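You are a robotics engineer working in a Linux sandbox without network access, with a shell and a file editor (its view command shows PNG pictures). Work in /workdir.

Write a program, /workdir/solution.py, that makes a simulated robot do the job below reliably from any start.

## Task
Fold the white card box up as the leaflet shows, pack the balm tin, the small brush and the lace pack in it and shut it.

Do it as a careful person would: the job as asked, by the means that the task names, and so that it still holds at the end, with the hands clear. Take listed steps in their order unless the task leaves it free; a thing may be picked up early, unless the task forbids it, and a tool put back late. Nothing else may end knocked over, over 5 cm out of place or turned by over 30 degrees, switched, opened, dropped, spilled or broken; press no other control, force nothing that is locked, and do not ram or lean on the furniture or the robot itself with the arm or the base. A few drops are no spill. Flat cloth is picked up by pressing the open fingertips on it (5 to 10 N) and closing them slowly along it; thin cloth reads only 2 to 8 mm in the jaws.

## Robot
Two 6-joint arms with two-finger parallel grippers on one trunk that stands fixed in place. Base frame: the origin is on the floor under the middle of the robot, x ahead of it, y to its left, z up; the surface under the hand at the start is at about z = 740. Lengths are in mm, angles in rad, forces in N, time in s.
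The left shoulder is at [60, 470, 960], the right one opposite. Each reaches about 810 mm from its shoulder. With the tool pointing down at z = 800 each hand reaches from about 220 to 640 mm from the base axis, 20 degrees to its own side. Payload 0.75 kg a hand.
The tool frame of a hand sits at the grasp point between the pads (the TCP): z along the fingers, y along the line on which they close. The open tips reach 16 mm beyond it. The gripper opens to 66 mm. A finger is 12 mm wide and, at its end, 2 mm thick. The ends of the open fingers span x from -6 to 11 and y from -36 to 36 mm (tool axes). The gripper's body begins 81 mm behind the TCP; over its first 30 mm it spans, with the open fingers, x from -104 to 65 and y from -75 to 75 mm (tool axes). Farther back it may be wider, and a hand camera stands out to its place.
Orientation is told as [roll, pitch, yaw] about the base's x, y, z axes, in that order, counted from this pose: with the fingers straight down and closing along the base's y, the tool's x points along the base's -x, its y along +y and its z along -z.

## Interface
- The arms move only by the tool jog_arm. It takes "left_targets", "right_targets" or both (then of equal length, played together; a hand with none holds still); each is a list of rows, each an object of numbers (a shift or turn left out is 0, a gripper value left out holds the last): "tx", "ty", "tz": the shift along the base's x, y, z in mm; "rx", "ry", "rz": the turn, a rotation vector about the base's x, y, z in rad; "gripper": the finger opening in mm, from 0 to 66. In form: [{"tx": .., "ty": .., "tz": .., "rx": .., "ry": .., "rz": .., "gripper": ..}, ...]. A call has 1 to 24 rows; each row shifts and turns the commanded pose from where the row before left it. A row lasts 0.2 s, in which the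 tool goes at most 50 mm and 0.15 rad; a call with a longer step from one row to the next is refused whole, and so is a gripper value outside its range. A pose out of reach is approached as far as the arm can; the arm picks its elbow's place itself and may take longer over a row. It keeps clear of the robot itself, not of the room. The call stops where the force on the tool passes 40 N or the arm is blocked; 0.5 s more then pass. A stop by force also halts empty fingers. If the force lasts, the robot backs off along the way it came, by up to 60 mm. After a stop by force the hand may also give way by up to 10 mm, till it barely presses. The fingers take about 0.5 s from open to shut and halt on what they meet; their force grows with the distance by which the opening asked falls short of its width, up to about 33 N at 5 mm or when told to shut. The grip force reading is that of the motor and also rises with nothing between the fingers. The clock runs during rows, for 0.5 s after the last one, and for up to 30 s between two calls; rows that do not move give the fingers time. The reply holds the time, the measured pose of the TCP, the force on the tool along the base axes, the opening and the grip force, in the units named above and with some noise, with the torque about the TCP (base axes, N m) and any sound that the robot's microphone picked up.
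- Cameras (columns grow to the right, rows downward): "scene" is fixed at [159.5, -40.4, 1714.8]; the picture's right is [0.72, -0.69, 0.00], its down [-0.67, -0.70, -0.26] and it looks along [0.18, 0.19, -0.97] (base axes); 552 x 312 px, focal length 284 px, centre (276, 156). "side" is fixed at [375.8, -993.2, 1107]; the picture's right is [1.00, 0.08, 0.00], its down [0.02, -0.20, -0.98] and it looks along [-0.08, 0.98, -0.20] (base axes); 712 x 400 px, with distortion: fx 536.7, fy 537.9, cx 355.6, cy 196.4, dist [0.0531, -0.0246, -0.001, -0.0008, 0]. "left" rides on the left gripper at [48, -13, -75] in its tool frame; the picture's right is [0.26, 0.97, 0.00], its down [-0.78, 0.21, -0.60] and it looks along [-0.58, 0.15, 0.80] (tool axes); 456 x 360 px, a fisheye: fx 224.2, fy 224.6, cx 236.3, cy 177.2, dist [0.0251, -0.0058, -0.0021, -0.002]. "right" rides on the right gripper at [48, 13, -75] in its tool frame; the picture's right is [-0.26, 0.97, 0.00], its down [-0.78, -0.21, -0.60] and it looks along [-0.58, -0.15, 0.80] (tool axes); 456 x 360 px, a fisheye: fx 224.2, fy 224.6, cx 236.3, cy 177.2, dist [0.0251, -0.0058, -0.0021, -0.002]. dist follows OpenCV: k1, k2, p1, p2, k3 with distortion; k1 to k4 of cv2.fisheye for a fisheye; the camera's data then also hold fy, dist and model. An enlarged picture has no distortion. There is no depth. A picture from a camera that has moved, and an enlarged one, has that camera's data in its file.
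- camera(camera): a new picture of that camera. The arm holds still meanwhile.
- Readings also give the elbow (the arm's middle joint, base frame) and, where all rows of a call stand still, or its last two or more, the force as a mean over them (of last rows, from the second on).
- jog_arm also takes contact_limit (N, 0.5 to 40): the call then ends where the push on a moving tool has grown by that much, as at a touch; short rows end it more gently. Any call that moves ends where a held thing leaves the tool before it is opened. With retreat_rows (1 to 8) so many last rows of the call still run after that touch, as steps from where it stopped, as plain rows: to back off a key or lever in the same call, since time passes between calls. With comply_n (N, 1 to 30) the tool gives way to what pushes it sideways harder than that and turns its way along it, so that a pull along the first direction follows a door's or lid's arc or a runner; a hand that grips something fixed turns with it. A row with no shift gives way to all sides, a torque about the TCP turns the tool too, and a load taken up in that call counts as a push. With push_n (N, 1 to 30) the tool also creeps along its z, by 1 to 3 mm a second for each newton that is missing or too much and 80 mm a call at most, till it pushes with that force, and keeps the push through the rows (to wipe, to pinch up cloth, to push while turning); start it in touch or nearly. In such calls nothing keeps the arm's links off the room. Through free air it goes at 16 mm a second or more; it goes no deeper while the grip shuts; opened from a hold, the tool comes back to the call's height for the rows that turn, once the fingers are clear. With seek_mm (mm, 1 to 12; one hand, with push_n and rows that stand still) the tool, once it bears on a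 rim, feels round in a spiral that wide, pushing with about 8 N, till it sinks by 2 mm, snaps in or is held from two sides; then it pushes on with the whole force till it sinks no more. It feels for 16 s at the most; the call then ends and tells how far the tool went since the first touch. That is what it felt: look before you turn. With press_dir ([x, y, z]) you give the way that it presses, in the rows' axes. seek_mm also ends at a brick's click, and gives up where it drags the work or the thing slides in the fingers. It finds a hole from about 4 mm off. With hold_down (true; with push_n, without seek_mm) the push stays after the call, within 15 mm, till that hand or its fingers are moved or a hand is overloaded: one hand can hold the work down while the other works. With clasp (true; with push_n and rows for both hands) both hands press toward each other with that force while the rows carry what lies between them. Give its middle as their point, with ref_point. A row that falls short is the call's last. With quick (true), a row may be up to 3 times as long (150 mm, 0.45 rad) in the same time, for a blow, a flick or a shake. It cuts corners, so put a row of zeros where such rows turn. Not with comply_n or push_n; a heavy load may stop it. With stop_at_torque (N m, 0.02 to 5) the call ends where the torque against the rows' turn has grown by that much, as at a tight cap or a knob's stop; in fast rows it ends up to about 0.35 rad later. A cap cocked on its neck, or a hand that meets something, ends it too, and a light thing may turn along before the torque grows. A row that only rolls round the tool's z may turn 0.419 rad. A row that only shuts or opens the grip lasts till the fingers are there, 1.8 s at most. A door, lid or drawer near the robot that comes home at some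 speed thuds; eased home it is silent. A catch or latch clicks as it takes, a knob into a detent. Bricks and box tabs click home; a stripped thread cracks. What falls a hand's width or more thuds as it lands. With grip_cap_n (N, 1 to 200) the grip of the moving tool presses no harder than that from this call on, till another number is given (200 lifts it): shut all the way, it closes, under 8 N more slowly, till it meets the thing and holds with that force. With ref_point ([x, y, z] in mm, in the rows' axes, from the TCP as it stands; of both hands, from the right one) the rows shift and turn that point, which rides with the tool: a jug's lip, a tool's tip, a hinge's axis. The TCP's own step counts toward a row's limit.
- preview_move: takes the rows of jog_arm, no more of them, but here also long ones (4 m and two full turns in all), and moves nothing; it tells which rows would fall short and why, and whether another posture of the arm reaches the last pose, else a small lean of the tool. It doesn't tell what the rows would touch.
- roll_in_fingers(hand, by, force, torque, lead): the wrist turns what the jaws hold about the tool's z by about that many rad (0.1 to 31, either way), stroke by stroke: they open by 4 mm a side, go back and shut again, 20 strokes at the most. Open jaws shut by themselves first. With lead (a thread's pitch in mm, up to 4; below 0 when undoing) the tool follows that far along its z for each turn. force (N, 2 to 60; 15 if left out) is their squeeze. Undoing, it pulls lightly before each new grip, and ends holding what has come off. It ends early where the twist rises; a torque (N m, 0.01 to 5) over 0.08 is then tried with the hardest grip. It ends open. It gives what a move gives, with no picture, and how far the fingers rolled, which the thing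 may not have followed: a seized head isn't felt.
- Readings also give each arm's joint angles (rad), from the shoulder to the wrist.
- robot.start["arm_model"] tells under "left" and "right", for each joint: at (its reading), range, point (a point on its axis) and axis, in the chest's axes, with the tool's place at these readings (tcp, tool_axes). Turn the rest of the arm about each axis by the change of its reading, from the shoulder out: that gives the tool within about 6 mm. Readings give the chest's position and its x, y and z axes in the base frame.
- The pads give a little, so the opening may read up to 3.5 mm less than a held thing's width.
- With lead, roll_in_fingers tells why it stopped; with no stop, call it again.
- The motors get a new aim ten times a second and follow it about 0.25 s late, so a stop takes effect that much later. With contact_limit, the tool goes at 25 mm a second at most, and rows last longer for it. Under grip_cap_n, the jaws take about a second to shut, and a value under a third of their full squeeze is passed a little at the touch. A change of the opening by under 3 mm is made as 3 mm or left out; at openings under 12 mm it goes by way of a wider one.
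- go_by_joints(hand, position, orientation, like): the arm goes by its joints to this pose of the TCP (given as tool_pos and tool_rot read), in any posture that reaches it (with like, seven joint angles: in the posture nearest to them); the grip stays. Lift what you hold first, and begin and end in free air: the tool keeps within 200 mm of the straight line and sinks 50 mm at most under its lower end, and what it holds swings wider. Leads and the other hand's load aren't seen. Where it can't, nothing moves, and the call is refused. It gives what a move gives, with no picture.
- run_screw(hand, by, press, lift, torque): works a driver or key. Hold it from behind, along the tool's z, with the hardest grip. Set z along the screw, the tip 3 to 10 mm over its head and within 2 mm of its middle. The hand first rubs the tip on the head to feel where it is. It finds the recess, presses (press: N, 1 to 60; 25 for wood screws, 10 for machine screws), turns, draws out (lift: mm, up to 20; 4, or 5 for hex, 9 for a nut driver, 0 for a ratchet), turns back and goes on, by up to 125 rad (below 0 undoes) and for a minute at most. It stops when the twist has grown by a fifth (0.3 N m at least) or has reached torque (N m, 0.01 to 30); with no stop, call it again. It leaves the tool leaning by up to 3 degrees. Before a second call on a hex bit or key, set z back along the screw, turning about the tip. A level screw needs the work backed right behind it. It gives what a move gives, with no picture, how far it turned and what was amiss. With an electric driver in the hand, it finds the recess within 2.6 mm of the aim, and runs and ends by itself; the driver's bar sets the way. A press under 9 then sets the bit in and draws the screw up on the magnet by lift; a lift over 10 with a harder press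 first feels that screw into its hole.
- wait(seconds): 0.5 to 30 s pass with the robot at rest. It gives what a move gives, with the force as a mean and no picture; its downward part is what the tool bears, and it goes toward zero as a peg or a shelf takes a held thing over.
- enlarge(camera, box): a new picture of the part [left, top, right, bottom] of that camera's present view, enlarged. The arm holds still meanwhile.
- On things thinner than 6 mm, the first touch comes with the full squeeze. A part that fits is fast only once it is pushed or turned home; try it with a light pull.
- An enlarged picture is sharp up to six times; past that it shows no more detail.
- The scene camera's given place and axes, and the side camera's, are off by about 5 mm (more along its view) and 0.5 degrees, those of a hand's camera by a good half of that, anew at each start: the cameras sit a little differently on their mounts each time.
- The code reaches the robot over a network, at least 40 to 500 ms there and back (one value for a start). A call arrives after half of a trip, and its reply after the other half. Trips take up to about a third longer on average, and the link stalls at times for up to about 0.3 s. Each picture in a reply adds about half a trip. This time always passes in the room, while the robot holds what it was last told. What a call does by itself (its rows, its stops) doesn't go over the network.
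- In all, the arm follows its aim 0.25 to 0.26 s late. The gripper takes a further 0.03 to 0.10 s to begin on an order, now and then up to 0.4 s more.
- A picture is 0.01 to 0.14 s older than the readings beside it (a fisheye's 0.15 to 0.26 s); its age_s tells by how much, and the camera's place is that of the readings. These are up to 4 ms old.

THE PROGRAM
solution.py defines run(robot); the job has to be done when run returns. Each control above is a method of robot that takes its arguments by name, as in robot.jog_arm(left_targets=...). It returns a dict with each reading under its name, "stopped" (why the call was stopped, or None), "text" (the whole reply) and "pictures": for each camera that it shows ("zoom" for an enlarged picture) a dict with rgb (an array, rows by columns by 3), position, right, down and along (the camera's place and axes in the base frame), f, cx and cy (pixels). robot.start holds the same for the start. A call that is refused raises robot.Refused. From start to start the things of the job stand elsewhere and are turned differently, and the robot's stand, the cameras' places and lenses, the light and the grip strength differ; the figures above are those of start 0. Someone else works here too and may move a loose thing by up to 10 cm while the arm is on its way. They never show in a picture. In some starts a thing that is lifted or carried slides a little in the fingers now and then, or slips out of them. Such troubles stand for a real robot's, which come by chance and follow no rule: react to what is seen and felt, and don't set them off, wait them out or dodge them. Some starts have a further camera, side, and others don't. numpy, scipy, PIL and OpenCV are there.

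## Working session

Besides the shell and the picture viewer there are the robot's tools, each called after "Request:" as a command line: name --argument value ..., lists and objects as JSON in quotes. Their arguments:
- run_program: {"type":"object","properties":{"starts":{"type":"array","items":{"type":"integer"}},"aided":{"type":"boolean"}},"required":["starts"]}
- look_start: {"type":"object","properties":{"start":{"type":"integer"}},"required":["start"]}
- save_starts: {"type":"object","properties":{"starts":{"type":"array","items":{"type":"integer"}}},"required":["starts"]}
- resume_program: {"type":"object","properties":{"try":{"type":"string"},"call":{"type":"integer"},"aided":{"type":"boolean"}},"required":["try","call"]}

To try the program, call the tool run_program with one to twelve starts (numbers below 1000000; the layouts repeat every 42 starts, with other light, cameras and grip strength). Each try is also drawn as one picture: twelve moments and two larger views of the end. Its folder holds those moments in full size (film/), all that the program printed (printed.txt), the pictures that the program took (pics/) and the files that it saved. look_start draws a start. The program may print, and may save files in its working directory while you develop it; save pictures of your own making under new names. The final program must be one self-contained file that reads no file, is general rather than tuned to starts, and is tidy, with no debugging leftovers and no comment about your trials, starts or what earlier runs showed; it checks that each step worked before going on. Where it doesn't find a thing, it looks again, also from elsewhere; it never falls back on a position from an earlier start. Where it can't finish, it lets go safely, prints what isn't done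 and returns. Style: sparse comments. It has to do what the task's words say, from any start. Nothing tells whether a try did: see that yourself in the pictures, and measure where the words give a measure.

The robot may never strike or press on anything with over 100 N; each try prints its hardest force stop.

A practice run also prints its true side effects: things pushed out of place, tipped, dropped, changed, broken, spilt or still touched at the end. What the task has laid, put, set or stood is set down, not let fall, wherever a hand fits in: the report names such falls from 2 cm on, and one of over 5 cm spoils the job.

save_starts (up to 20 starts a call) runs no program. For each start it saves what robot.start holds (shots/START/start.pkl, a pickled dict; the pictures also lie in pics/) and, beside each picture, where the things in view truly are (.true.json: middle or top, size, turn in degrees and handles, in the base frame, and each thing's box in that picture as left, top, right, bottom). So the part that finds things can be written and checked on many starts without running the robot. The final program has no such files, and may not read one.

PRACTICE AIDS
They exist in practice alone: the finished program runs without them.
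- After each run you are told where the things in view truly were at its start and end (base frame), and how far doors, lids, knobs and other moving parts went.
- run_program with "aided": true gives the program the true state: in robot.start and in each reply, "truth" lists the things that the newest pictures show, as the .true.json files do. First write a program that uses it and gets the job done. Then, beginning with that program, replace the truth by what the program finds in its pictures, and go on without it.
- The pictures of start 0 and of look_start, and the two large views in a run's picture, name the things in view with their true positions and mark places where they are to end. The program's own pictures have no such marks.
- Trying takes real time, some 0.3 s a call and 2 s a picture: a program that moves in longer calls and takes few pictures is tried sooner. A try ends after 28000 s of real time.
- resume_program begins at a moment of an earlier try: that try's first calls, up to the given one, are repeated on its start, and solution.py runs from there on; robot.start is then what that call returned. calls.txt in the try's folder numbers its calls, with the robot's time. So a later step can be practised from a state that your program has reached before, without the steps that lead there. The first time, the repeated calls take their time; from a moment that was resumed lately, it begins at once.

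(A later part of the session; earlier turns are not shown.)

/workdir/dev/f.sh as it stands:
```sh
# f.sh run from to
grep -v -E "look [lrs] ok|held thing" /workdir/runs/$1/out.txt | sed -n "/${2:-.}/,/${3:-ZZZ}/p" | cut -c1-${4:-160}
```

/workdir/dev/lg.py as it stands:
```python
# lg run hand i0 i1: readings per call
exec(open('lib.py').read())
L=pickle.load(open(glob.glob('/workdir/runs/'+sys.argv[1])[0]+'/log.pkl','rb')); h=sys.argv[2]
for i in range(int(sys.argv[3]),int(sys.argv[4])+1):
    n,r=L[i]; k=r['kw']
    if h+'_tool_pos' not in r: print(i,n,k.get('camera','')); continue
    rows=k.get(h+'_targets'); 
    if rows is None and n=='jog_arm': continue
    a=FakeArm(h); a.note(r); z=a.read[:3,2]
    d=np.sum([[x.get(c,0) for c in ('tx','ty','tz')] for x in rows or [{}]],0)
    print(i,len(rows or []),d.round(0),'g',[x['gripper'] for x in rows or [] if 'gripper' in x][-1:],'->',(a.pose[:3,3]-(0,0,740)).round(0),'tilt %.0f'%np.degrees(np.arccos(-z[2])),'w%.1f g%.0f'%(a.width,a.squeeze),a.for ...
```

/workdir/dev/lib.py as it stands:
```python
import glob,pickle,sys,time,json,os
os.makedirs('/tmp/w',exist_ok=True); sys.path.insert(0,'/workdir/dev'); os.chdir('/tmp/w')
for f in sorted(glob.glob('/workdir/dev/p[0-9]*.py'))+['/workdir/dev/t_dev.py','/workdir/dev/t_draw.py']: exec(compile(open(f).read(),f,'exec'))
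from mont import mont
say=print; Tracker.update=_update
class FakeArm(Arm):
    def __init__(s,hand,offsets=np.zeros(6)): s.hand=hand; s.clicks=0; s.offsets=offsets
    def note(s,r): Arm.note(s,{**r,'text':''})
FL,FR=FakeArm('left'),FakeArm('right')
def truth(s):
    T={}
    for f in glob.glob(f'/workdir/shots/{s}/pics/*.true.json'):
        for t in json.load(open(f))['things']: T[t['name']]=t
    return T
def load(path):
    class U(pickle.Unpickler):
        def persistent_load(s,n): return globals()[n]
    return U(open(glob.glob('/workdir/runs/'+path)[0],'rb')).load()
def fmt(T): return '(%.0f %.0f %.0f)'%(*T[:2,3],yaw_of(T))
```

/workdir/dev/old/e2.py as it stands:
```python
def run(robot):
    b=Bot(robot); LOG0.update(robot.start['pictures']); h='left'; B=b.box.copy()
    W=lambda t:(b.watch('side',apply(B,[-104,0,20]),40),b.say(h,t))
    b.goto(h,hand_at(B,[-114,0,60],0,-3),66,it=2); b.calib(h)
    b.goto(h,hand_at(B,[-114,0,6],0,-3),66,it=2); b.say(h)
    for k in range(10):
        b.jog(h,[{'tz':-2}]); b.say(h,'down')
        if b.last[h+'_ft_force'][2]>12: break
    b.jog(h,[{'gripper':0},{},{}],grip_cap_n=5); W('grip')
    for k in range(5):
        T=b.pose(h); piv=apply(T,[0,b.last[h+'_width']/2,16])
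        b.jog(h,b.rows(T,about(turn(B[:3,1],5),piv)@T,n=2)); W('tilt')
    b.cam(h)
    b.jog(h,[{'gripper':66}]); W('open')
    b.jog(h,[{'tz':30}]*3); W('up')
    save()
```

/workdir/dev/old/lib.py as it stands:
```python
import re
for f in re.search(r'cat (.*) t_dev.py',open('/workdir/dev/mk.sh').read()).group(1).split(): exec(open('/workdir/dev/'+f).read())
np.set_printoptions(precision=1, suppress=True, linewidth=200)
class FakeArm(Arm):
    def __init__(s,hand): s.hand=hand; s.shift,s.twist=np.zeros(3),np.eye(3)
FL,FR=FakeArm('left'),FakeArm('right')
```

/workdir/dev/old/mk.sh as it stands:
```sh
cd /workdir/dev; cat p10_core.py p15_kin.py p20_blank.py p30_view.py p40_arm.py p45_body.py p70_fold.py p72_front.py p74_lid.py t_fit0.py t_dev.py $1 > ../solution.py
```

View /tmp/m.png

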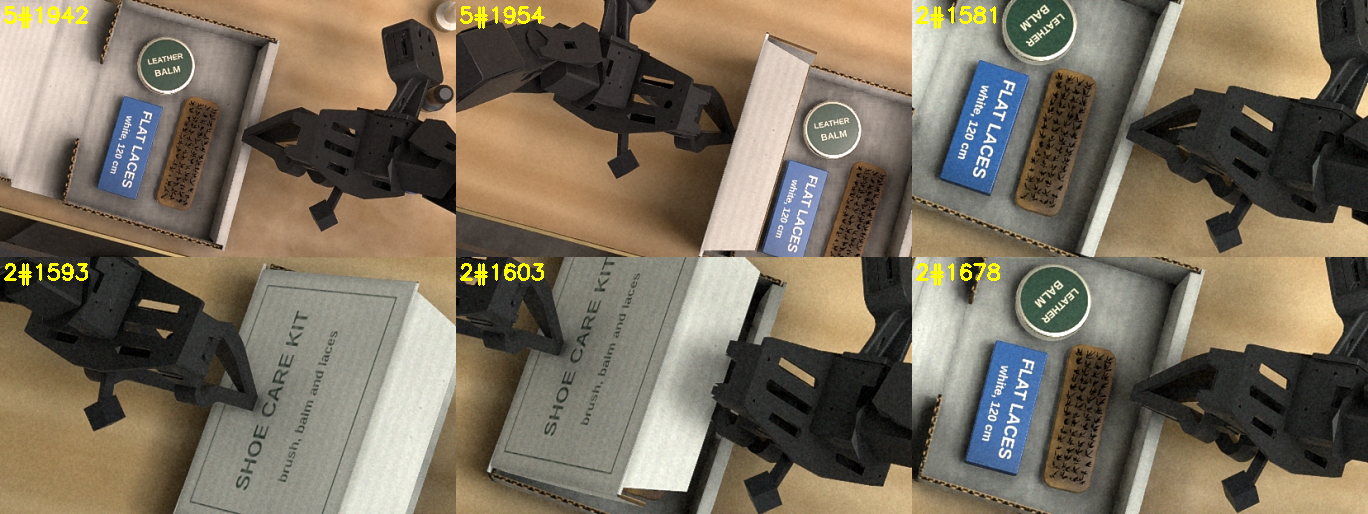

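```bash
cd /workdir/dev; cat tips.py; python3 lg.py 057_start5 right 1930 1954 | cut -c1-130; python3 lg.py 057_start5 left 1943 1954 | cut -c1-130; python3 lg.py 057_start14 right 1915 1939 | cut -c1-130;
```

```text
# tips.py run hand i0 i1: both fingertips in the last fitted box frame
exec(open('lib.py').read())
L=pickle.load(open(glob.glob(f'/workdir/runs/{sys.argv[1]}')[0]+'/log.pkl','rb')); h=sys.argv[2]; tr=Tracker(); a=FakeArm(h,tr.x[PART[h]])
if len(sys.argv)>5: tr.x[:]=load(sys.argv[5])['job'].box.x
for i,(n,r) in enumerate(L[:int(sys.argv[4])+1]):
    if 'fit' in r: tr.x[:]=r['fit'][1]
    if i<int(sys.argv[3]): continue
    if 'fit' in r: print(i,'look',fmt(tr.pose),'true',fmt(r['true']['pose']))
    if h+'_targets' in r['kw']:
        a.note(r); T=inv(tr.pose)@a.pose; p=sorted([apply(T,s*a.width/2*EY) for s in (-1,1)],key=lambda p:p[0]+p[1]*0.9)
        print(i,'%2d'%len(r['kw'][h+'_targets']),'%.0f %.0f %.1f | %.0f %.0f %.1f'%(*p[0],*p[1]),'w%.0f g%.0f'%(a.width,a.squeeze),'F%.0f %.0f %.0f'%tuple(tr.pose[:3,:3].T@a.force),(r['stopped'] or '')[24:50])
1930 1 [  0.  -1. -17.] g [] -> [309. -33.  52.] tilt 45 w15.4 g0 [-1.  1.  2.] 
1931 1 [ 0. -0.  2.] g [] -> [309. -35.  50.] tilt 45 w15.4 g0 [ 2.  2. -1.] 
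1932 1 [0. 1. 3.] g [] -> [310. -36.  49.] tilt 44 w15.4 g0 [ 3.  2. -3.] 
1933 1 [-0.  3.  5.] g [] -> [309. -36.  50.] tilt 44 w15.4 g0 [ 1.  2. -5.] 
1934 1 [ 0.  1. -4.] g [] -> [309. -35.  50.] tilt 45 w15.4 g0 [-1. -2. -2.] 
1935 1 [ 0.  1. -4.] g [] -> [311. -33.  52.] tilt 45 w15.4 g0 [-3. -4.  2.] 
1936 1 [-1. -0. -4.] g [] -> [310. -32.  49.] tilt 45 w15.4 g0 [-2. -4.  3.] 
1937 1 [-0. -1. -3.] g [] -> [310. -31.  47.] tilt 45 w15.4 g0 [-2. -2.  4.] 
1938 1 [-0. -1. -3.] g [] -> [310. -32.  44.] tilt 45 w15.4 g0 [-1. -0.  4.] 
1939 1 [-0. -1. -3.] g [] -> [311. -31.  41.] tilt 46 w15.6 g0 [-0. -1.  4.] 
1940 1 [-1. -1. -3.] g [] -> [311. -31.  41.] tilt 46 w15.6 g1 [0. 1. 5.] 
1941 1 [-1. -1. -3.] g [] -> [311. -31.  41.] tilt 46 w16.1 g1 [2. 2. 6.] 
1942 enlarge scene
1953 5 [ -0. -48.  86.] g [0.0] -> [304. -85. 108.] tilt 42 w0.0 g24 [1. 1. 2.] nd): the held thing left the tool;
1954 enlarge scene
1943 11 [  69. -112. -190.] g [55.0] -> [335. 342. 183.] tilt 52 w55.0 g0 [1. 1. 2.] 
1944 3 [   6.   -1. -103.] g [55.0] -> [342. 340.  79.] tilt 52 w55.0 g0 [-1.  0.  2.] 
1945 2 [ -2. -37. -29.] g [] -> [341. 302.  52.] tilt 52 w55.0 g0 [3. 1. 2.] 
1946 13 [  -6. -130.   77.] g [55.0] -> [329. 176. 118.] tilt 51 w54.7 g0 [ 0.  2. -5.] 
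1947 6 [  6. -47.  -6.] g [55.0] -> [336. 129. 117.] tilt 52 w54.7 g0 [-5.  4.  3.] 
1948 4 [ -2. -20. -28.] g [55.0] -> [335. 108.  92.] tilt 52 w55.0 g0 [-4.  4.  5.] 
1949 3 [ -1.  -5. -17.] g [55.0] -> [335. 103.  75.] tilt 49 w55.2 g0 [-4.  4.  5.] 
1950 3 [-1. -6. -6.] g [55.0] -> [334.  98.  69.] tilt 47 w55.2 g1 [-5.  5.  5.] 
1951 3 [-2. -5. -5.] g [55.0] -> [333.  94.  64.] tilt 44 w55.2 g1 [-4.  6.  5.] 
1952 1 [-1. -0.  0.] g [] -> [333.  94.  63.] tilt 44 w55.2 g0 [-2.  4.  6.] 
1954 enlarge scene
1915 1 [ 1.  1. -3.] g [] -> [296. -88.  40.] tilt 46 w15.4 g2 [-4. -3.  5.] 
1916 1 [ 0.  0. -3.] g [] -> [296. -88.  39.] tilt 46 w15.6 g2 [-4. -1.  6.] 
1917 1 [-0. -0. -3.] g [] -> [297. -86.  38.] tilt 46 w16.1 g5 [-4. -4. 10.] 
1918 1 [-0. -1. -1.] g [] -> [297. -86.  38.] tilt 46 w16.1 g5 [-2. -2. 12.] 
1919 1 [-0. -1. -1.] g [] -> [297. -86.  38.] tilt 46 w16.1 g5 [-1. -1. 10.] 
1920 1 [-0. -1. -1.] g [] -> [296. -86.  37.] tilt 47 w16.1 g6 [ 0.  0. 10.] 
1921 1 [-0. -1. -1.] g [] -> [297. -86.  37.] tilt 47 w16.3 g5 [-1. -1. 12.] 
1922 1 [-0. -1. -1.] g [] -> [297. -86.  37.] tilt 47 w16.3 g5 [-0. -1. 13.] 
1923 1 [-0. -1. -1.] g [] -> [296. -87.  37.] tilt 47 w16.6 g7 [-1.  1. 13.] 
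1924 1 [-0. -1. -1.] g [] -> [296. -87.  37.] tilt 47 w16.6 g8 [-1.  3. 11.] 
1925 1 [-0. -1. -1.] g [] -> [296. -87.  37.] tilt 47 w16.6 g7 [ 1.  3. 14.] 
1926 enlarge scene
1938 5 [  1. -42.  92.] g [0.0] -> [ 292. -141.  107.] tilt 44 w0.0 g18 [-0.  0.  0.] nd): the held thing left the tool;
1939 enlarge scene
```

```bash
cd /workdir; sh dev/f.sh 057_start11 "MARK ears" | cut -c1-150 | head -30; cd dev; python3 tips.py 057_start5 left 1268 1312 | cut -c1-100;  python3 tips.py 057_start5 right 1255 1312 | cut -c1-100
```

```text
MARK ears 1374
#1377 look l BAD 127/217 err -3 5 0
#1392 look r BAD 88/147 err -4 7 0
#1392 front est 0 49  | 357 23 741 -8 0
#1406 front est 49 38 front=43 inner=22 | 360 23 741 -7 0
#1432 squeezed [ 55.8 -71.7  12.6] w9.0 g11 Fz-0 | front=91 top=57 inner=122 sideR=88 fearR=90 sideL=88 fearL=90 | 361 14 742 -8 0
#1496 front est 46 114 front=52 top=35 inner=70 sideR=82 fearR=88 sideL=81 fearL=88 | 361 19 741 -6 0
#1519 squeezed [ 56.8 -64.5  25.9] w8.3 g17 Fz0 | front=91 top=57 inner=122 sideR=88 fearR=90 sideL=88 fearL=90 | 368 27 742 -6 0
#1585 front est 50 110 front=52 top=35 inner=71 sideR=82 fearR=87 sideL=81 fearL=87 | 366 19 741 -7 0
#1611 squeezed [ 54.6 -68.7  14.9] w8.3 g14 Fz4 | front=90 top=59 inner=120 sideR=88 fearR=90 sideL=88 fearL=90 | 369 21 742 -7 0
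#1676 front est 53 111 front=52 top=35 inner=70 sideR=82 fearR=88 sideL=81 fearL=88 | 368 24 741 -6 0
#1699 squeezed [ 57.1 -65.5  24.9] w8.6 g12 Fz-0 | front=90 top=58 inner=121 sideR=88 fearR=90 sideL=88 fearL=90 | 369 24 742 -6 0
#1763 look l BAD 95/163 err 0 2 1
#1763 look l BAD 46/201 err 0 2 1
#1769 look l BAD 22/137 err -1 1 1
#1769 look l BAD 50/138 err -1 1 1
#1789 front est 48 103 front=52 top=42 inner=70 sideR=82 fearR=87 bearR=89 sideL=82 fearL=87 | 370 15 741 -8 0
#1813 squeezed [ 57.6 -64.8  24.4] w8.3 g22 Fz0 | front=90 top=61 inner=118 sideR=88 fearR=90 sideL=88 fearL=90 | 377 21 742 -8 0
#1883 STUCK the front wall doesn't lock
END front=52 top=42 inner=70 flap=58 sideR=82 fearR=87 bearR=89 wingR=90 sideL=82 fearL=87 bearL=87 wingL=94 | 374 14 741 -10 0 [ 249.5 -102.2    7.5]
1269  3 -114 -40 106.9 | -65 -41 115.1 w50 g0 F5 -8 -3 
1270 look (327 60 -7) true (320 54 -8)
1271  2 -79 -65 74.2 | -79 -65 74.2 w0 g18 F-3 6 2 
1272  1 -80 -65 65.8 | -80 -65 65.8 w0 g18 F-4 6 2 
1273  1 -80 -66 61.2 | -80 -66 61.2 w0 g19 F-4 6 2 
1274  1 -80 -67 57.6 | -80 -67 57.6 w0 g19 F-3 5 2 
1275  1 -79 -67 54.5 | -79 -67 54.5 w0 g19 F-3 5 5 
1276  1 -78 -69 53.6 | -78 -69 53.6 w0 g19 F-2 3 5 
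1277  1 -77 -70 52.8 | -77 -70 52.8 w0 g18 F-1 2 6 
1278  1 -77 -70 52.9 | -77 -70 52.9 w0 g19 F0 -1 11 
1279  1 -77 -71 52.9 | -77 -71 52.9 w0 g18 F0 -3 10 
1280  1 -77 -71 52.8 | -77 -71 52.8 w0 g19 F0 -2 13 
1281  1 -77 -71 52.9 | -77 -71 52.9 w0 g18 F1 -4 14 
1282  1 -77 -71 52.9 | -77 -71 52.9 w0 g18 F3 -5 14 
1283  1 -77 -71 52.8 | -77 -71 52.8 w0 g18 F2 -3 17 
1284  1 -77 -71 52.9 | -77 -71 52.9 w0 g19 F2 -1 21 
1285  1 -77 -71 52.9 | -77 -71 52.9 w0 g19 F3 -5 19 
1286  1 -77 -70 52.9 | -77 -70 52.9 w0 g18 F2 -4 21 
1287  1 -77 -70 53.0 | -77 -70 53.0 w0 g18 F4 -10 16 
1288  1 -77 -70 52.9 | -77 -70 52.9 w0 g18 F3 -7 22 
1289  1 -77 -70 52.9 | -77 -70 52.9 w0 g18 F4 -7 22 
1290  1 -77 -70 52.9 | -77 -70 52.9 w0 g18 F3 -6 23 
1291  1 -77 -70 52.9 | -77 -70 52.9 w0 g18 F3 -5 24 
1292  1 -77 -70 52.9 | -77 -70 52.9 w0 g19 F3 -5 24 
1293  1 -77 -70 52.8 | -77 -70 52.8 w0 g19 F3 -4 24 
1294  1 -78 -70 52.8 | -78 -70 52.8 w0 g19 F3 -5 24 
1295  1 -78 -70 52.8 | -78 -70 52.8 w0 g19 F3 -5 23 
1296  1 -78 -70 52.8 | -78 -70 52.8 w0 g18 F2 -4 23 
1297  1 -78 -70 52.8 | -78 -70 52.8 w0 g18 F3 -6 24 
1298  1 -78 -70 52.8 | -78 -70 52.8 w0 g19 F3 -5 24 
1299  1 -78 -70 52.8 | -78 -70 52.8 w0 g19 F2 -5 23 
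1300  1 -78 -70 52.8 | -78 -70 52.8 w0 g18 F3 -5 23 
1301  1 -78 -70 52.8 | -78 -70 52.8 w0 g18 F2 -4 24 
1302  1 -78 -70 52.8 | -78 -70 52.8 w0 g18 F3 -3 23 
1303  1 -78 -70 52.8 | -78 -70 52.8 w0 g19 F2 -5 23 
1304  1 -78 -70 52.8 | -78 -70 52.8 w0 g18 F2 -3 23 
1305  1 -78 -69 52.8 | -78 -69 52.8 w0 g18 F1 -3 23 
1306  1 -78 -69 52.8 | -78 -69 52.8 w0 g18 F2 -3 23 
1307  1 -78 -69 52.7 | -78 -69 52.7 w0 g19 F2 -3 23 
1308  1 -78 -69 52.7 | -78 -69 52.7 w0 g18 F2 -3 23 
1309  1 -78 -69 52.7 | -78 -69 52.7 w0 g18 F1 -3 24 
1310  1 -78 -69 52.7 | -78 -69 52.7 w0 g18 F2 -4 23 
1311  1 -78 -69 52.7 | -78 -69 52.7 w0 g18 F1 -2 23 
1312  1 -78 -69 52.7 | -78 -69 52.7 w0 g19 F0 -2 23 
1255  1 57 -77 24.9 | 57 -40 40.7 w40 g1 F-2 -6 8 
1256  1 56 -75 26.9 | 57 -42 39.3 w36 g4 F-1 -6 4 
1257  1 56 -75 28.4 | 56 -45 36.2 w31 g8 F1 2 4 hand): the held thing left
1259  1 58 -74 31.4 | 58 -45 36.7 w30 g1 F1 3 1 hand): the held thing left
1260  1 58 -73 31.5 | 58 -46 36.5 w27 g6 F-2 -4 2 
1261  1 58 -73 31.4 | 58 -46 36.3 w27 g5 F-4 -8 8 
1262  1 58 -73 31.0 | 58 -48 33.6 w25 g11 F-4 -8 14 
1263  1 58 -72 28.3 | 58 -47 30.8 w25 g4 F-1 -7 15 
1264  1 57 -73 24.3 | 58 -48 26.7 w25 g3 F2 4 13 
1265  1 52 -79 13.5 | 52 -63 13.1 w16 g18 F1 2 2 hand): the held thing left
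1266  1 53 -75 14.1 | 53 -63 13.9 w12 g11 F6 12 -2 
1267  1 53 -75 14.2 | 53 -64 14.1 w11 g10 F2 6 -3 
1270 look (327 60 -7) true (320 54 -8)
```

```bash
cd /workdir/dev; wc -l p*.py t_dev.py e2.py; cat mk.sh; cat e2.py; cat t_dev.py
```

```text
    85 p10_core.py
    44 p15_kin.py
   147 p20_blank.py
    96 p30_view.py
   208 p35_track.py
   122 p38_bench.py
   147 p40_arm.py
    23 p45_body.py
   289 p60_cell.py
   191 p64_things.py
   198 p70_fold.py
   146 p72_front.py
   212 p74_lid.py
   146 p90_job.py
    11 pl.py
    87 t_dev.py
    11 e2.py
  2163 total
cd /workdir/dev; cat p[0-9]*.py t_dev.py $1 > ../solution.py; python3 -m pyflakes ../solution.py 2>/dev/null | head; python3 -m py_compile ../solution.py
@guarded
def run(robot):
    j=fresh(robot,Job); DEV['cam']='scene'; DEV['show']=('squeezed','pinned','unpinned','tucked','lowered','curled')
    if which(robot) in (3,35):
        real=Lid.tuck_flap; state={'n':0}
        def spoil(s,push,tuck,reach):
            state['n']+=1
            if state['n']>2: return real(s,push,tuck,reach)
            push.arm.go(s.pushing(push,89,77),tries=2); say(now(),'SPOILT',changes()); return False
        Lid.tuck_flap=spoil
    work(j); finish(j)
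import pickle, builtins, atexit, os, glob, traceback
np.set_printoptions(precision=1, suppress=True, linewidth=200)
LOG=[]; TRUE={'ang':{n:0.0 for n in HINGES},'things':{},'pose':np.eye(4),'tb':(0,0,0,0,0)}; DEV={'base':0}
_f=open('out.txt','w')
def say(*a): builtins.print(*a,file=_f,flush=True)
def save(): pickle.dump(LOG,open('log.pkl','wb'))
atexit.register(save)
SHORT={'white card box '+k:v for k,v in {'back wall':'back','lid':'lid','lid flap':'flap','front wall':'front','wall top':'top','inner wall':'inner','left side':'sideL','right side':'sideR','left front ear':'fearL','right front ear':'fearR','left back ear':'bearL','right back ear':'bearR','left lid wing':'wingL','right lid wing':'wingR'}.items()}
def now(): return f'#{len(LOG)-1}'
class Spy:
    def __init__(s,robot):
        s.r=robot; s.start=robot.start; s.Refused=robot.Refused; DEV.update(spy=s); s.take('start',{},robot.start)
    def take(s,name,k,rep):
        for t in rep.get('truth') or []:
            TRUE['things'][t['name']]=t
            if t['name'] in SHORT: TRUE['ang'][SHORT[t['name']]]=t['now']
            if t['name']=='white card box': TRUE['pose']=frame(turn(EZ,t['yaw']),[*t['centre'][:2],741.5]); TRUE['tb']=(*t['centre'],t['yaw'],t['tilt'])
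        LOG.append((name,dict({x:y for x,y in rep.items() if x!='text'},kw=k,pictures=rep.get('pictures',{}),true=dict(pose=TRUE.get('pose'),ang=dict(TRUE['ang']),tb=TRUE.get('tb')))))
        if rep.get('text') and 'heard' in rep['text']: say(now(),'TEXT',[l[:80] for l in rep['text'].split('\n') if 'heard' in l])
        if rep.get('stopped'): say(now(),'STOP',rep['stopped'][15:52])
        return rep
    def __getattr__(s,name): return lambda **k: s.take(name,k,getattr(s.r,name)(**k))
def which(robot):
    for f in glob.glob('/workdir/shots/*/start.pkl'):
        st=pickle.load(open(f,'rb'))
        if np.allclose(st['left_tool_pos'],robot.start['left_tool_pos'],atol=0.6) and np.allclose(st['right_tool_pos'],robot.start['right_tool_pos'],atol=0.6): return int(f.split('/')[-2])
def watch(P,half=55):
    c='side' if 'side' in DEV['spy'].start['pictures'] and DEV.get('cam')!='scene' else 'scene'
    v=View(DEV['spy'].start['pictures'][c]); u=v.project(np.array(P)); a=v.w/v.h; half*=0.6 if c=='scene' else 1
    x=np.clip(u[0]-half*a,0,v.w-2*half*a); y=np.clip(u[1]-half,0,v.h-2*half)
    return DEV['spy'].enlarge(camera=c,box=[int(t) for t in (x,y,x+2*half*a,y+2*half)])
def changes():
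    A=TRUE['ang']; last=DEV.setdefault('last',{}); ch={k:v for k,v in A.items() if abs(v-last.get(k,0))>1.5}; last.update(ch)
    return ' '.join(f'{k}={v:.0f}' for k,v in ch.items())+' | '+' '.join('%.0f'%x for x in TRUE['tb'])
def trace(tag,arm,K=None):
    pic=tag.split()[0] in DEV.get('show',())
    if not pic and tag.split()[0] not in DEV.get('tell',()): return
    if pic: watch(arm.pose[:3,3],DEV.get('half',55))
    T=inv(DEV['job'].box.pose if K is None else K)@arm.pose
    say(now(),tag,T[:3,3],'w%.1f g%.0f Fz%.0f'%(arm.width,arm.squeeze,arm.force[2]),'| '+changes() if pic else '')
_update=Tracker.update
def _logged(s,view,arm,*a,**k):
    before=s.x.copy(),s.cov.copy(); loose=[n for n in HINGES if s.doubt(n)>6]; ok=_update(s,view,arm,*a,**k); E=inv(TRUE['pose'])@s.pose
    LOG[-1][1]['fit']=(before,s.x.copy(),None if arm is None else (arm.hand,arm.joints,arm.lens,arm.mount))
    T=TRUE['ang']; aided=bool(TRUE['things'])
    bad=[f"{n} {s.angles[n]:.0f}/{T[n]:.0f}?{s.doubt(n):.0f}" for n in HINGES if aided and abs(s.angles[n]-T[n])>max(7,2.5*s.doubt(n))]
    if not ok or DEV.get('looks') or (bad and bad!=DEV.get('bad')): say(now(),'look',arm.hand[0] if arm else 's','ok' if ok else 'BAD',f'{s.matched.sum()}/{s.visible.sum()}','err %.0f %.0f %.0f'%(*E[:2,3],yaw_of(E)) if aided else '',*bad)
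    DEV['bad']=bad
    return ok
Tracker.update=_logged
def _state(s): return {k:v for k,v in s.__dict__.items() if k!='robot'}
class _P(pickle.Pickler):
    def persistent_id(s,o): return o.__name__ if isinstance(o,type) and globals().get(o.__name__) is o and o.__module__==Cell.__module__ else None
    def reducer_override(s,o):
        if type(o).__module__==Cell.__module__ and not isinstance(o,type) and hasattr(o,'__dict__') and not callable(o): return (object.__new__,(type(o),),_state(o))
        return NotImplemented
def mark(tag):
    n=DEV['base']+len(LOG)-1; say('MARK',tag,n)
    with open(f'mark_{tag}.pkl','wb') as f: _P(f).dump(dict(job=DEV['job'],call=n,true=TRUE,start=DEV['spy'].start))
def fresh(robot,cls):
    DEV['job']=job=cls(Spy(robot)); return job
def resume(robot,path):
    class U(pickle.Unpickler):
        def persistent_load(s,n): return globals()[n]
    d=U(open(glob.glob('/workdir/runs/'+path)[0],'rb')).load(); job=DEV['job']=d['job']; DEV['base']=d['call']; TRUE.update(d['true'])
    job.robot=Spy(robot); job.robot.start=d['start']
    for a in job.arms: a.__dict__.setdefault("clicks",0); a.robot=job.robot; a.offsets=job.box.x[PART[a.hand]]
    job.__dict__.setdefault('cleared',dict(job.things))
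    return job
def finish(j):
    j.robot.wait(seconds=5); watch(j.box.pose[:3,3],90); DEV.pop('last',None)
    if TRUE['things']: say('END',changes(),*[apply(inv(TRUE['pose']),TRUE['things'][n]['centre']) for n in THINGS if n in TRUE['things']])
def trace_thing(name,pose,fit,arm):
    t=TRUE['things'].get(name)
    if fit<0.55 or DEV.get('spots'): say(now(),'spot',name[:5],arm.hand[0] if arm else 's','q%.2f'%fit,'%.0f %.0f %.0f'%(*pose[:2,3],yaw_of(pose)),'err %.0f %.0f %.0f'%(*(pose[:2,3]-t['centre'][:2]),(yaw_of(pose)-t['yaw']+90)%180-90) if t else '')
def note_round(p,attempt):
    t=TRUE['ang'][p.name]; u=DEV.pop('used',None)
    DEV.setdefault('rounds',[now()]).append('%.0f'%p.angle+('/%.0f'%t if TRUE['things'] and abs(t-p.angle)>2.5 else '')+('%s'%(u,) if u else '').replace(' ',''))
    DEV.setdefault('from',p.cell.box.pose)
def end_rounds(p): say(p.name,*DEV.pop('rounds'),now(),'f%d p%.1f'%(p.move.flip,p.move.pitch),fmt(DEV.pop('from')),fmt(p.cell.box.pose))
def fmt(T): return '(%.0f %.0f %.0f)'%(*T[:2,3],yaw_of(T))
def guarded(f):
    def run(robot):
        try: f(robot)
        except BaseException: say(traceback.format_exc()[-900:])
        save()
    return run
```

```bash
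cd /workdir/dev; cat p74_lid.py p90_job.py
```

```text
AJAR = {"back": 25, "lid": 6, "flap": 62}
SHUT = {"back": (88, 1), "lid": (92, 3), "flap": (87, 2)}
SPRUNG_OPEN = {"back": (56, 10), "lid": (50, 12), "flap": (60, 10)}
PUSHER, HOOK = 55, 15


def on_lid(back, lid, along):
    """A point on the lid's outer face, in the back crease's frame."""
    return on_panel(49.1, back) + on_panel(along, back + lid) + on_panel(HALF, back + lid - 90)


def on_flap(back, lid, flap, along, out=HALF):
    return (on_panel(49.1, back) + on_panel(133, back + lid) + on_panel(along, back + lid + flap)
            + on_panel(out, back + lid + flap - 90))


class Lid:
    """Stands the back wall and the lid up, and shuts the lid."""
    CREASE = planar(0, 71.5, -90, 0)

    def __init__(self, cell):
        self.cell = cell

    def local(self, move, at, lean, opening=0.0):
        """At is the fingertip nearer to the box's front; lean is toward the front."""
        return stance(self.CREASE, at, lean, move.pitch, move.flip, opening / 2)

    def hand(self, move, *step):
        return self.cell.box.pose @ self.local(move, *step)

    def moves(self, arm, steps, opening):
        moves = [Move(arm, [], opening, (pitch / 14) ** 2, pitch=pitch, flip=flip) for pitch, flip in grid((0, -14, 14), (0, 1))]
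        for move in moves:
            move.poses = np.array([self.local(move, *step) for step in steps])
        return moves

    def standing(self, angles):
        lifts = self.moves(self.cell.left, ((on_flap(0, 0, 60, 18), -30), (on_flap(45, 0, 45, 18), 0), (on_flap(85, 0, 22, 18), 17)), 20)
        ways = together(lifts, pins(self.cell.right, (0, 25), (15, 0, -15), {**angles, "back": 85, "flap": 22}))
        for move in lifts:
            move.poses = np.r_[move.poses, [self.local(move, on_flap(21, 0, 130, 18), 61)]]
        return ways

    def shutting(self):
        pushes = ((on_lid(28, 13, 116), -50, PUSHER), (on_lid(87, 26, 56), -48, PUSHER), (on_lid(90, 90, 45), -28, PUSHER))
        tucks = (((140, 0, 50), 46, -HOOK), ((185, 0, 66), 46), ((125, 0, 80), 46), ((115, 0, 52), 30))
        return together(self.moves(self.cell.left, pushes, PUSHER), self.moves(self.cell.right, tucks, HOOK))

    def stand(self, rounds=4):
        box = self.cell.box
        for attempt in range(rounds):
            self.cell.ready_for([self.standing(box.angles)], [self.shutting()], 2)
            self.draw_up()
            self.cell.overlook()
            say(now(), "stood", *("%.0f" % box.angles[n] for n in AJAR), changes())
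            if on_lid(box.angles["back"], box.angles["lid"], 133)[2] > 45 and (box.angles["flap"] > 48 or attempt > 1):
                return
        raise Stuck("the lid doesn't come up")

    def draw_up(self):
        """Takes the flap between the pads, and with it draws the lid and the back wall up; then curls the flap."""
        cell, box = self.cell, self.cell.box
        move, pin = cell.choose(self.standing(box.angles))
        arm = move.arm
        cell.park(arm)
        cell.pin(pin)
        cell.hover(arm, self.local(move, (-205, 0, 110 + 1.5 * box.angles["back"]), -10), 44)
        cell.holding(pin)
        first, lid, flap = (box.angles[name] for name in ("back", "lid", "flap"))
        slope = np.clip(first + lid + flap, 60, 105)

        def holding(back, upright, along=18.0):
            return self.hand(move, on_flap(back, lid, upright - back - lid, along, 0), upright - 90)
        aside = frame(p=box.pose[:3, 1] * (slope - first - lid - flap) / 3)
        arm.go(aside @ holding(first, slope, 65), 44, 4)
        arm.go(aside @ holding(first, slope, 20), within=2.5, tries=3)
        arm.play([holding(first, slope)] * 2, [20, 6])
        arm.grip(0, 30)
        trace("under", arm)
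        for steps in np.array_split(np.linspace((first, slope), (85, 107), 19)[1:], 6):
            arm.play([holding(*step) for step in steps])
            trace("lifted", arm)
        held = arm.width > 0.8
        arm.play([holding(*step) for step in np.linspace((80, 105), (32, 88), 9)])
        cell.unpin(pin)
        cell.park(pin.arm)
        trace("lowered", arm)
        for steps in np.array_split(np.linspace((32, 88), (21 - lid, 151), 13)[1:], 3):
            arm.play([holding(*step) for step in steps])
        trace("curled", arm)
        arm.play([holding(*step) for step in np.linspace((21 - lid, 151), (29, 96), 9)[1:]])
        arm.play([holding(29, 96)] * 2 + [holding(29, 96, 75)], [44] * 3)
        box.moved(8, 3)
        for name, spread in (("back", 4), ("lid", 8), ("flap", 9)):
            box.expect(name, AJAR[name], spread if held else 15)

    def pushing(self, move, back, lid, along=45, opening=PUSHER):
        return self.hand(move, on_lid(back, lid, along), np.interp(back + lid, (110, 150, 180), (-50, -42, -28)), opening)

    def raise_lid(self, push, pin):
        """Pushes the lid up and over while the other hand is hooked over the front wall; False if it jams."""
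        cell, box = self.cell, self.cell.box
        cell.park(push.arm)
        cell.hover(pin.arm, self.local(pin, (150, 0, 130), 10), 50)
        back, lid = box.angles["back"], box.angles["lid"]
        if lid < 30:
            path = [(back, lid, 116), (62, 16, 100), (78, 20, 76), (87, 26, 56), (89, 38, 45), (89, 48, 45), (89, 58, 45)]
            path = np.c_[np.maximum(path, (back, lid, 0)), [PUSHER] * len(path)]
        else:
            path = np.array([(back, lid, 6, 20), (88, lid, 6, 20), (89, lid, 25, 35), (89, max(lid, 58), 45, PUSHER)])
        ridge, out, start = self.hand(pin, (140, 0, 51), 46, -HOOK), box.pose[:3, 1], self.pushing(push, *path[0])
        pin.arm.go(raised(ridge, 30), HOOK, 4, 2)
        pin.arm.go(raised(ridge, 12), within=1.5)
        pin.arm.press(16, 28, ridge)
        trace("pinned", pin.arm)
        push.arm.travel(frame(p=60 * out + 30 * EZ) @ start, path[0, 3], cell.headroom() + 20)
        push.arm.go(frame(p=22 * out) @ start, within=3)
        legs = np.linspace(path[:-1], path[1:], 4, axis=1)[:, 1:]
        free = all(push.arm.play([self.pushing(push, *step) for step in leg], leg[:, 3], step=14) for leg in legs)
        if free:
            push.arm.go(self.pushing(push, *path[-1]), within=2, tries=2)
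        trace("pushed", push.arm)
        pin.arm.play([frame(p=-by * out + up * EZ) @ ridge for by, up in ((5, 8), (45, 18), (45, 85))], [None, None, 0])
        trace("unpinned", push.arm)
        return free

    def white_share(self, view, xs, ys):
        """How much of this grid, laid over the box's top, is card in a scene picture."""
        box = self.cell.box
        uv = view.pixel(apply(inv(box.camera(view.pose, None)[0]) @ box.pose, grid(xs, ys, [51.0])))
        return np.mean(sample(whiteness(view), uv[None]) > 0.5)

    def tuck_flap(self, push, tuck, reach):
        """Turns the flap under and leads it in behind the front wall; False if it then stands out over the wall."""
        def tucking(lid, angle):
            return self.hand(tuck, on_flap(89, lid, angle, np.interp(angle, (70, 105), (reach, 25))), 46)
        push.arm.go(self.pushing(push, 89, 64), within=2, tries=2)
        tuck.arm.go(tucking(64, 12), within=3)
        tuck.arm.play([tucking(64, angle) for angle in (35, 55, 75, 95, 112)], step=5)
        tuck.arm.go(tucking(64, 112), within=2, tries=2)
        trace("tucked", tuck.arm)
        for lid in (69, 74, 78):
            tuck.arm.play([tucking(min(lid, 77), 108)], step=5)
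            push.arm.go(self.pushing(push, 89, lid), tries=2)
            trace("entered", tuck.arm)
        tuck.arm.play([self.hand(tuck, (131, 0, 57), 46)])
        push.arm.go(self.pushing(push, 89, 84), tries=2)
        tuck.arm.play([raised(tuck.arm.pose @ frame(p=-back * EZ), up) for back, up in ((8, 3), (30, 8), (45, 35))], step=10)
        share = self.white_share(self.cell.scene(self.cell.box.pose[:3, 3], 420), np.arange(-60, 61, 4.0), [-88])
        say(now(), "left, beyond %.2f Fz %.0f" % (share, push.arm.force[2]), changes())
        return share < 0.5

    def shut(self):
        push, tuck = self.cell.choose(self.shutting())
        if self.raise_lid(push, tuck) and any(self.tuck_flap(push, tuck, reach) for reach in (28, 34)) and push.arm.force[2] < 16:
            self.seat(tuck)
        push.arm.play([push.arm.pose @ frame(p=-by * EZ) for by in (10, 70)], step=14)
        tuck.arm.nudge(60 * EZ)
        trace("off", tuck.arm)

    def seat(self, move):
        top = self.hand(move, (115, 0, 50), 30)
        move.arm.play([raised(top, 45)], [0])
        for up in (32, 20, 10, 3, 0, 0):
            if move.arm.force[2] < 11:
                move.arm.play([raised(top, up)], step=6)
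        trace("seated", move.arm)

    def angle_seen(self):
        """How far the lid is down, as seen from above and from the side."""
        cell, box, place = self.cell, self.cell.box, self.cell.box.pose
        cell.park(*cell.arms)
        above = cell.scene(place[:3, 3], 500)
        for far, guesses in ((18, (SPRUNG_OPEN, SHUT)), (40, (SPRUNG_OPEN,))):
            box.moved(far, far / 3, place)
            if box.decide(above, *guesses):
                if self.down() < 65 or self.white_share(above, np.arange(-74, 75, 4.0), np.arange(-52, 61, 4.0)) > 0.94:
                    break
        else:
            cell.overlook()
            return min(self.down(), 60)
        if self.down() >= 65:
            views = [Move(arm, [stance(planar(0, -10, heading, 0), (0, 75, 115), lean)], 66, abs(lean) / 20)
                     for arm in cell.arms for heading, lean in grid((90, -90), (-20, 0, 20))]
            view, = cell.choose(alone(views))
            box.expect("lid", 86, 9)
            if not cell.hover(view.arm, view.poses[0]):
                return 70
        return self.down()

    def down(self):
        return self.cell.box.angles["back"] + self.cell.box.angles["lid"] - 90

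    def close(self, rounds=4):
        cell, down = self.cell, 0
        for _ in range(rounds):
            cell.ready_for([self.shutting()], enough=3)
            if down < 65:
                self.shut()
            else:
                _, move = cell.choose(self.shutting())
                cell.park(move.arm.other)
                move.arm.travel(self.hand(move, (115, 0, 125), 30), 0, cell.headroom())
                self.seat(move)
                move.arm.nudge(60 * EZ)
            down = self.angle_seen()
            say(now(), "lid seen %.0f ?%.1f" % (down, cell.box.doubt("lid")), changes())
            if down > 83:
                return
        raise Stuck("the lid doesn't stay shut")


# panel: the angle at which it has to rest, and how far it is bent for that
BENDS = {"sideL": (81, 150), "sideR": (81, 150), "wingL": (88, 175), "wingR": (88, 175), "flap": (48, 120), "inner": (46, 110)}
WALLS_UP = {"sideL": 82, "sideR": 82, "wingL": 90, "wingR": 90, "flap": 55, "inner": 52}
EARS_IN = {**WALLS_UP, "fearL": 90, "fearR": 90, "bearL": 90, "bearR": 90}
STANDING = {**EARS_IN, **LOCKED, **AJAR}
EARS = ("fearR", "fearL", "bearL", "bearR")


class Job(Cell):
    def __init__(self, robot):
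        super().__init__(robot)
        self.cleared = {}

    def note_things(self):
        self.bench.clutter([footprint(name, self.things[name]) for name in self.loose])

    def ear_steps(self):
        return [Ear(self, name).ways({**WALLS_UP, **dict.fromkeys(EARS[:k], 90)}) for k, name in enumerate(EARS)]

    def front_steps(self):
        return [Front(self).ways(EARS_IN)]

    def make_room(self, stage):
        """Sets aside what lies where the box and the fingers will have to go from this stage on."""
        for name in THINGS:
            Carrier(self).search(name)
        if not self.cleared or max(gap(T, self.things[name])[0] for name, T in self.cleared.items()) > 25:
            self.bench.clutter([])
            ears, front = self.ear_steps(), self.front_steps()
            stages = ([([Pinch(self, name).ways() for name in BENDS], [], {"sideL": 61})]
                      + [([ears[k]], ears[k + 1:] + front, WALLS_UP) for k in range(4)] + [(front, [], WALLS_UP)])
            place, swept = self.box.pose, []
            for steps, later, angles in stages[stage:]:
                before, place = place, self.place_for(steps, later, angles, place)
                outline = card_points(angles if later else {}, 12) * 1.1
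                swept += [apply(between(before, place, share), outline) for share in np.linspace(0, 1, 6)]
            swept.append(apply(place, grid((-80, -56, -32), (-225, -205), [0])))
            Carrier(self).clear(np.vstack(swept))
            self.cleared = dict(self.things)
        self.note_things()

    def look_round(self):
        self.survey()
        self.calibrate(self.right)
        self.park(self.right)
        mark("cal")

    def bend_panels(self):
        self.make_room(0)
        mark("room")
        todo = [Pinch(self, name) for name in BENDS]
        while todo:
            if not any(self.box.angles[name] > 60 for name in ("sideL", "sideR")):
                todo[:2] = sorted(todo[:2], key=lambda pinch: self.rank(pinch.ways(), self.box.pose[None]).min())
            pinch = todo.pop(0)
            wanted, peak = BENDS[pinch.name]
            reached = pinch.fold(wanted, peak, [other.ways() for other in todo])
            end_rounds(pinch)
            if reached < wanted - 15:
                raise Stuck(f"the panel {pinch.name} doesn't stay up")
            mark(pinch.name)

    def turn_ears(self):
        self.make_room(1)
        for wanted in (86, 75):
            for k, name in enumerate(EARS):
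                if self.box.angles[name] < wanted:
                    Ear(self, name).fold(86, self.ear_steps()[k + 1:] + self.front_steps())
                    mark(name)
            self.overlook()
        if min(self.box.angles[name] for name in EARS) < 55:
            raise Stuck("an ear doesn't stay in")

    def close_front(self):
        self.make_room(5)
        mark("ears")
        Front(self).fold()
        mark("front")

    def stand_lid(self):
        Lid(self).stand()
        mark("stood")

    def pack(self):
        carrier, fetched, stowed = Carrier(self), [], []
        for _ in range(16):
            for name in BERTHS:
                carrier.search(name)
            self.loose = [name for name in BERTHS if not carrier.is_packed(name, 6 * (stowed.count(name) > 1))]
            self.note_things()
            if not self.loose:
                mark("packed")
                return
            name = self.loose[0]
            steps = {other: carrier.stowing(other) for other in self.loose}
            easy = [other for other, ways in steps.items() if min(move.price for _, move in ways) < 9]
            if name in easy:
                self.ready_for([steps[other] for other in easy], [Lid(self).shutting()] * 3, 7 * len(easy))
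            say(now(), name, "cost %.1f" % self.rank(carrier.stowing(name), self.box.pose[None]).min())
            if self.rank(steps[name], self.box.pose[None]).min() > 13 and fetched.count(name) < 2:
                fetched.append(name)
                card = apply(self.box.pose, card_points(self.box.angles) * 1.1)
                held = carrier.carry(name, lambda: carrier.aside(name, card, True))
            else:
                stowed.append(name)
                held = carrier.carry(name, lambda: carrier.into_box(name))
            if not held and not carrier.search(name):
                raise Stuck(f"the {name} has slipped and can't be found")
            self.overlook()
            t = TRUE["things"].get(name); t and say(now(), name, apply(inv(TRUE["pose"]), t["centre"]), t["yaw"] - yaw_of(TRUE["pose"]))
        raise Stuck(f"the {self.loose[0]} doesn't lie in the box")

    def shut_lid(self):
        Lid(self).close()

    def let_go(self):
        """Sets down what a hand still holds, and takes both hands out of the way."""
        for arm in self.arms:
            try:
                if arm.squeeze > 8 and arm.width > 12:
                    arm.press(8, 200)
                arm.grip(min(66, arm.width + 14))
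                arm.play([arm.pose @ frame(p=-50 * EZ)])
                self.park(arm)
            except (Stuck, self.robot.Refused) as trouble:
                print(f"The {arm.hand} hand isn't clear: {trouble}")


STEPS = ((Job.look_round, "find the blank and the things"), (Job.bend_panels, "fold up the side walls"),
         (Job.turn_ears, "turn the ears in"), (Job.close_front, "lock the front wall"), (Job.stand_lid, "raise the lid"),
         (Job.pack, "pack the tin, the brush and the laces"), (Job.shut_lid, "shut the box"))


def work(job, first=0):
    for k, (step, _) in list(enumerate(STEPS))[first:]:
        try:
            step(job)
        except (Stuck, job.robot.Refused) as trouble:
            say(now(), "STUCK", trouble)
            job.let_go()
            print(f"Stopped: {trouble}. Not done: {'; '.join(what for _, what in STEPS[k:])}.")
            return
    job.park(*job.arms)
    print("The box is folded, packed and shut.")
```

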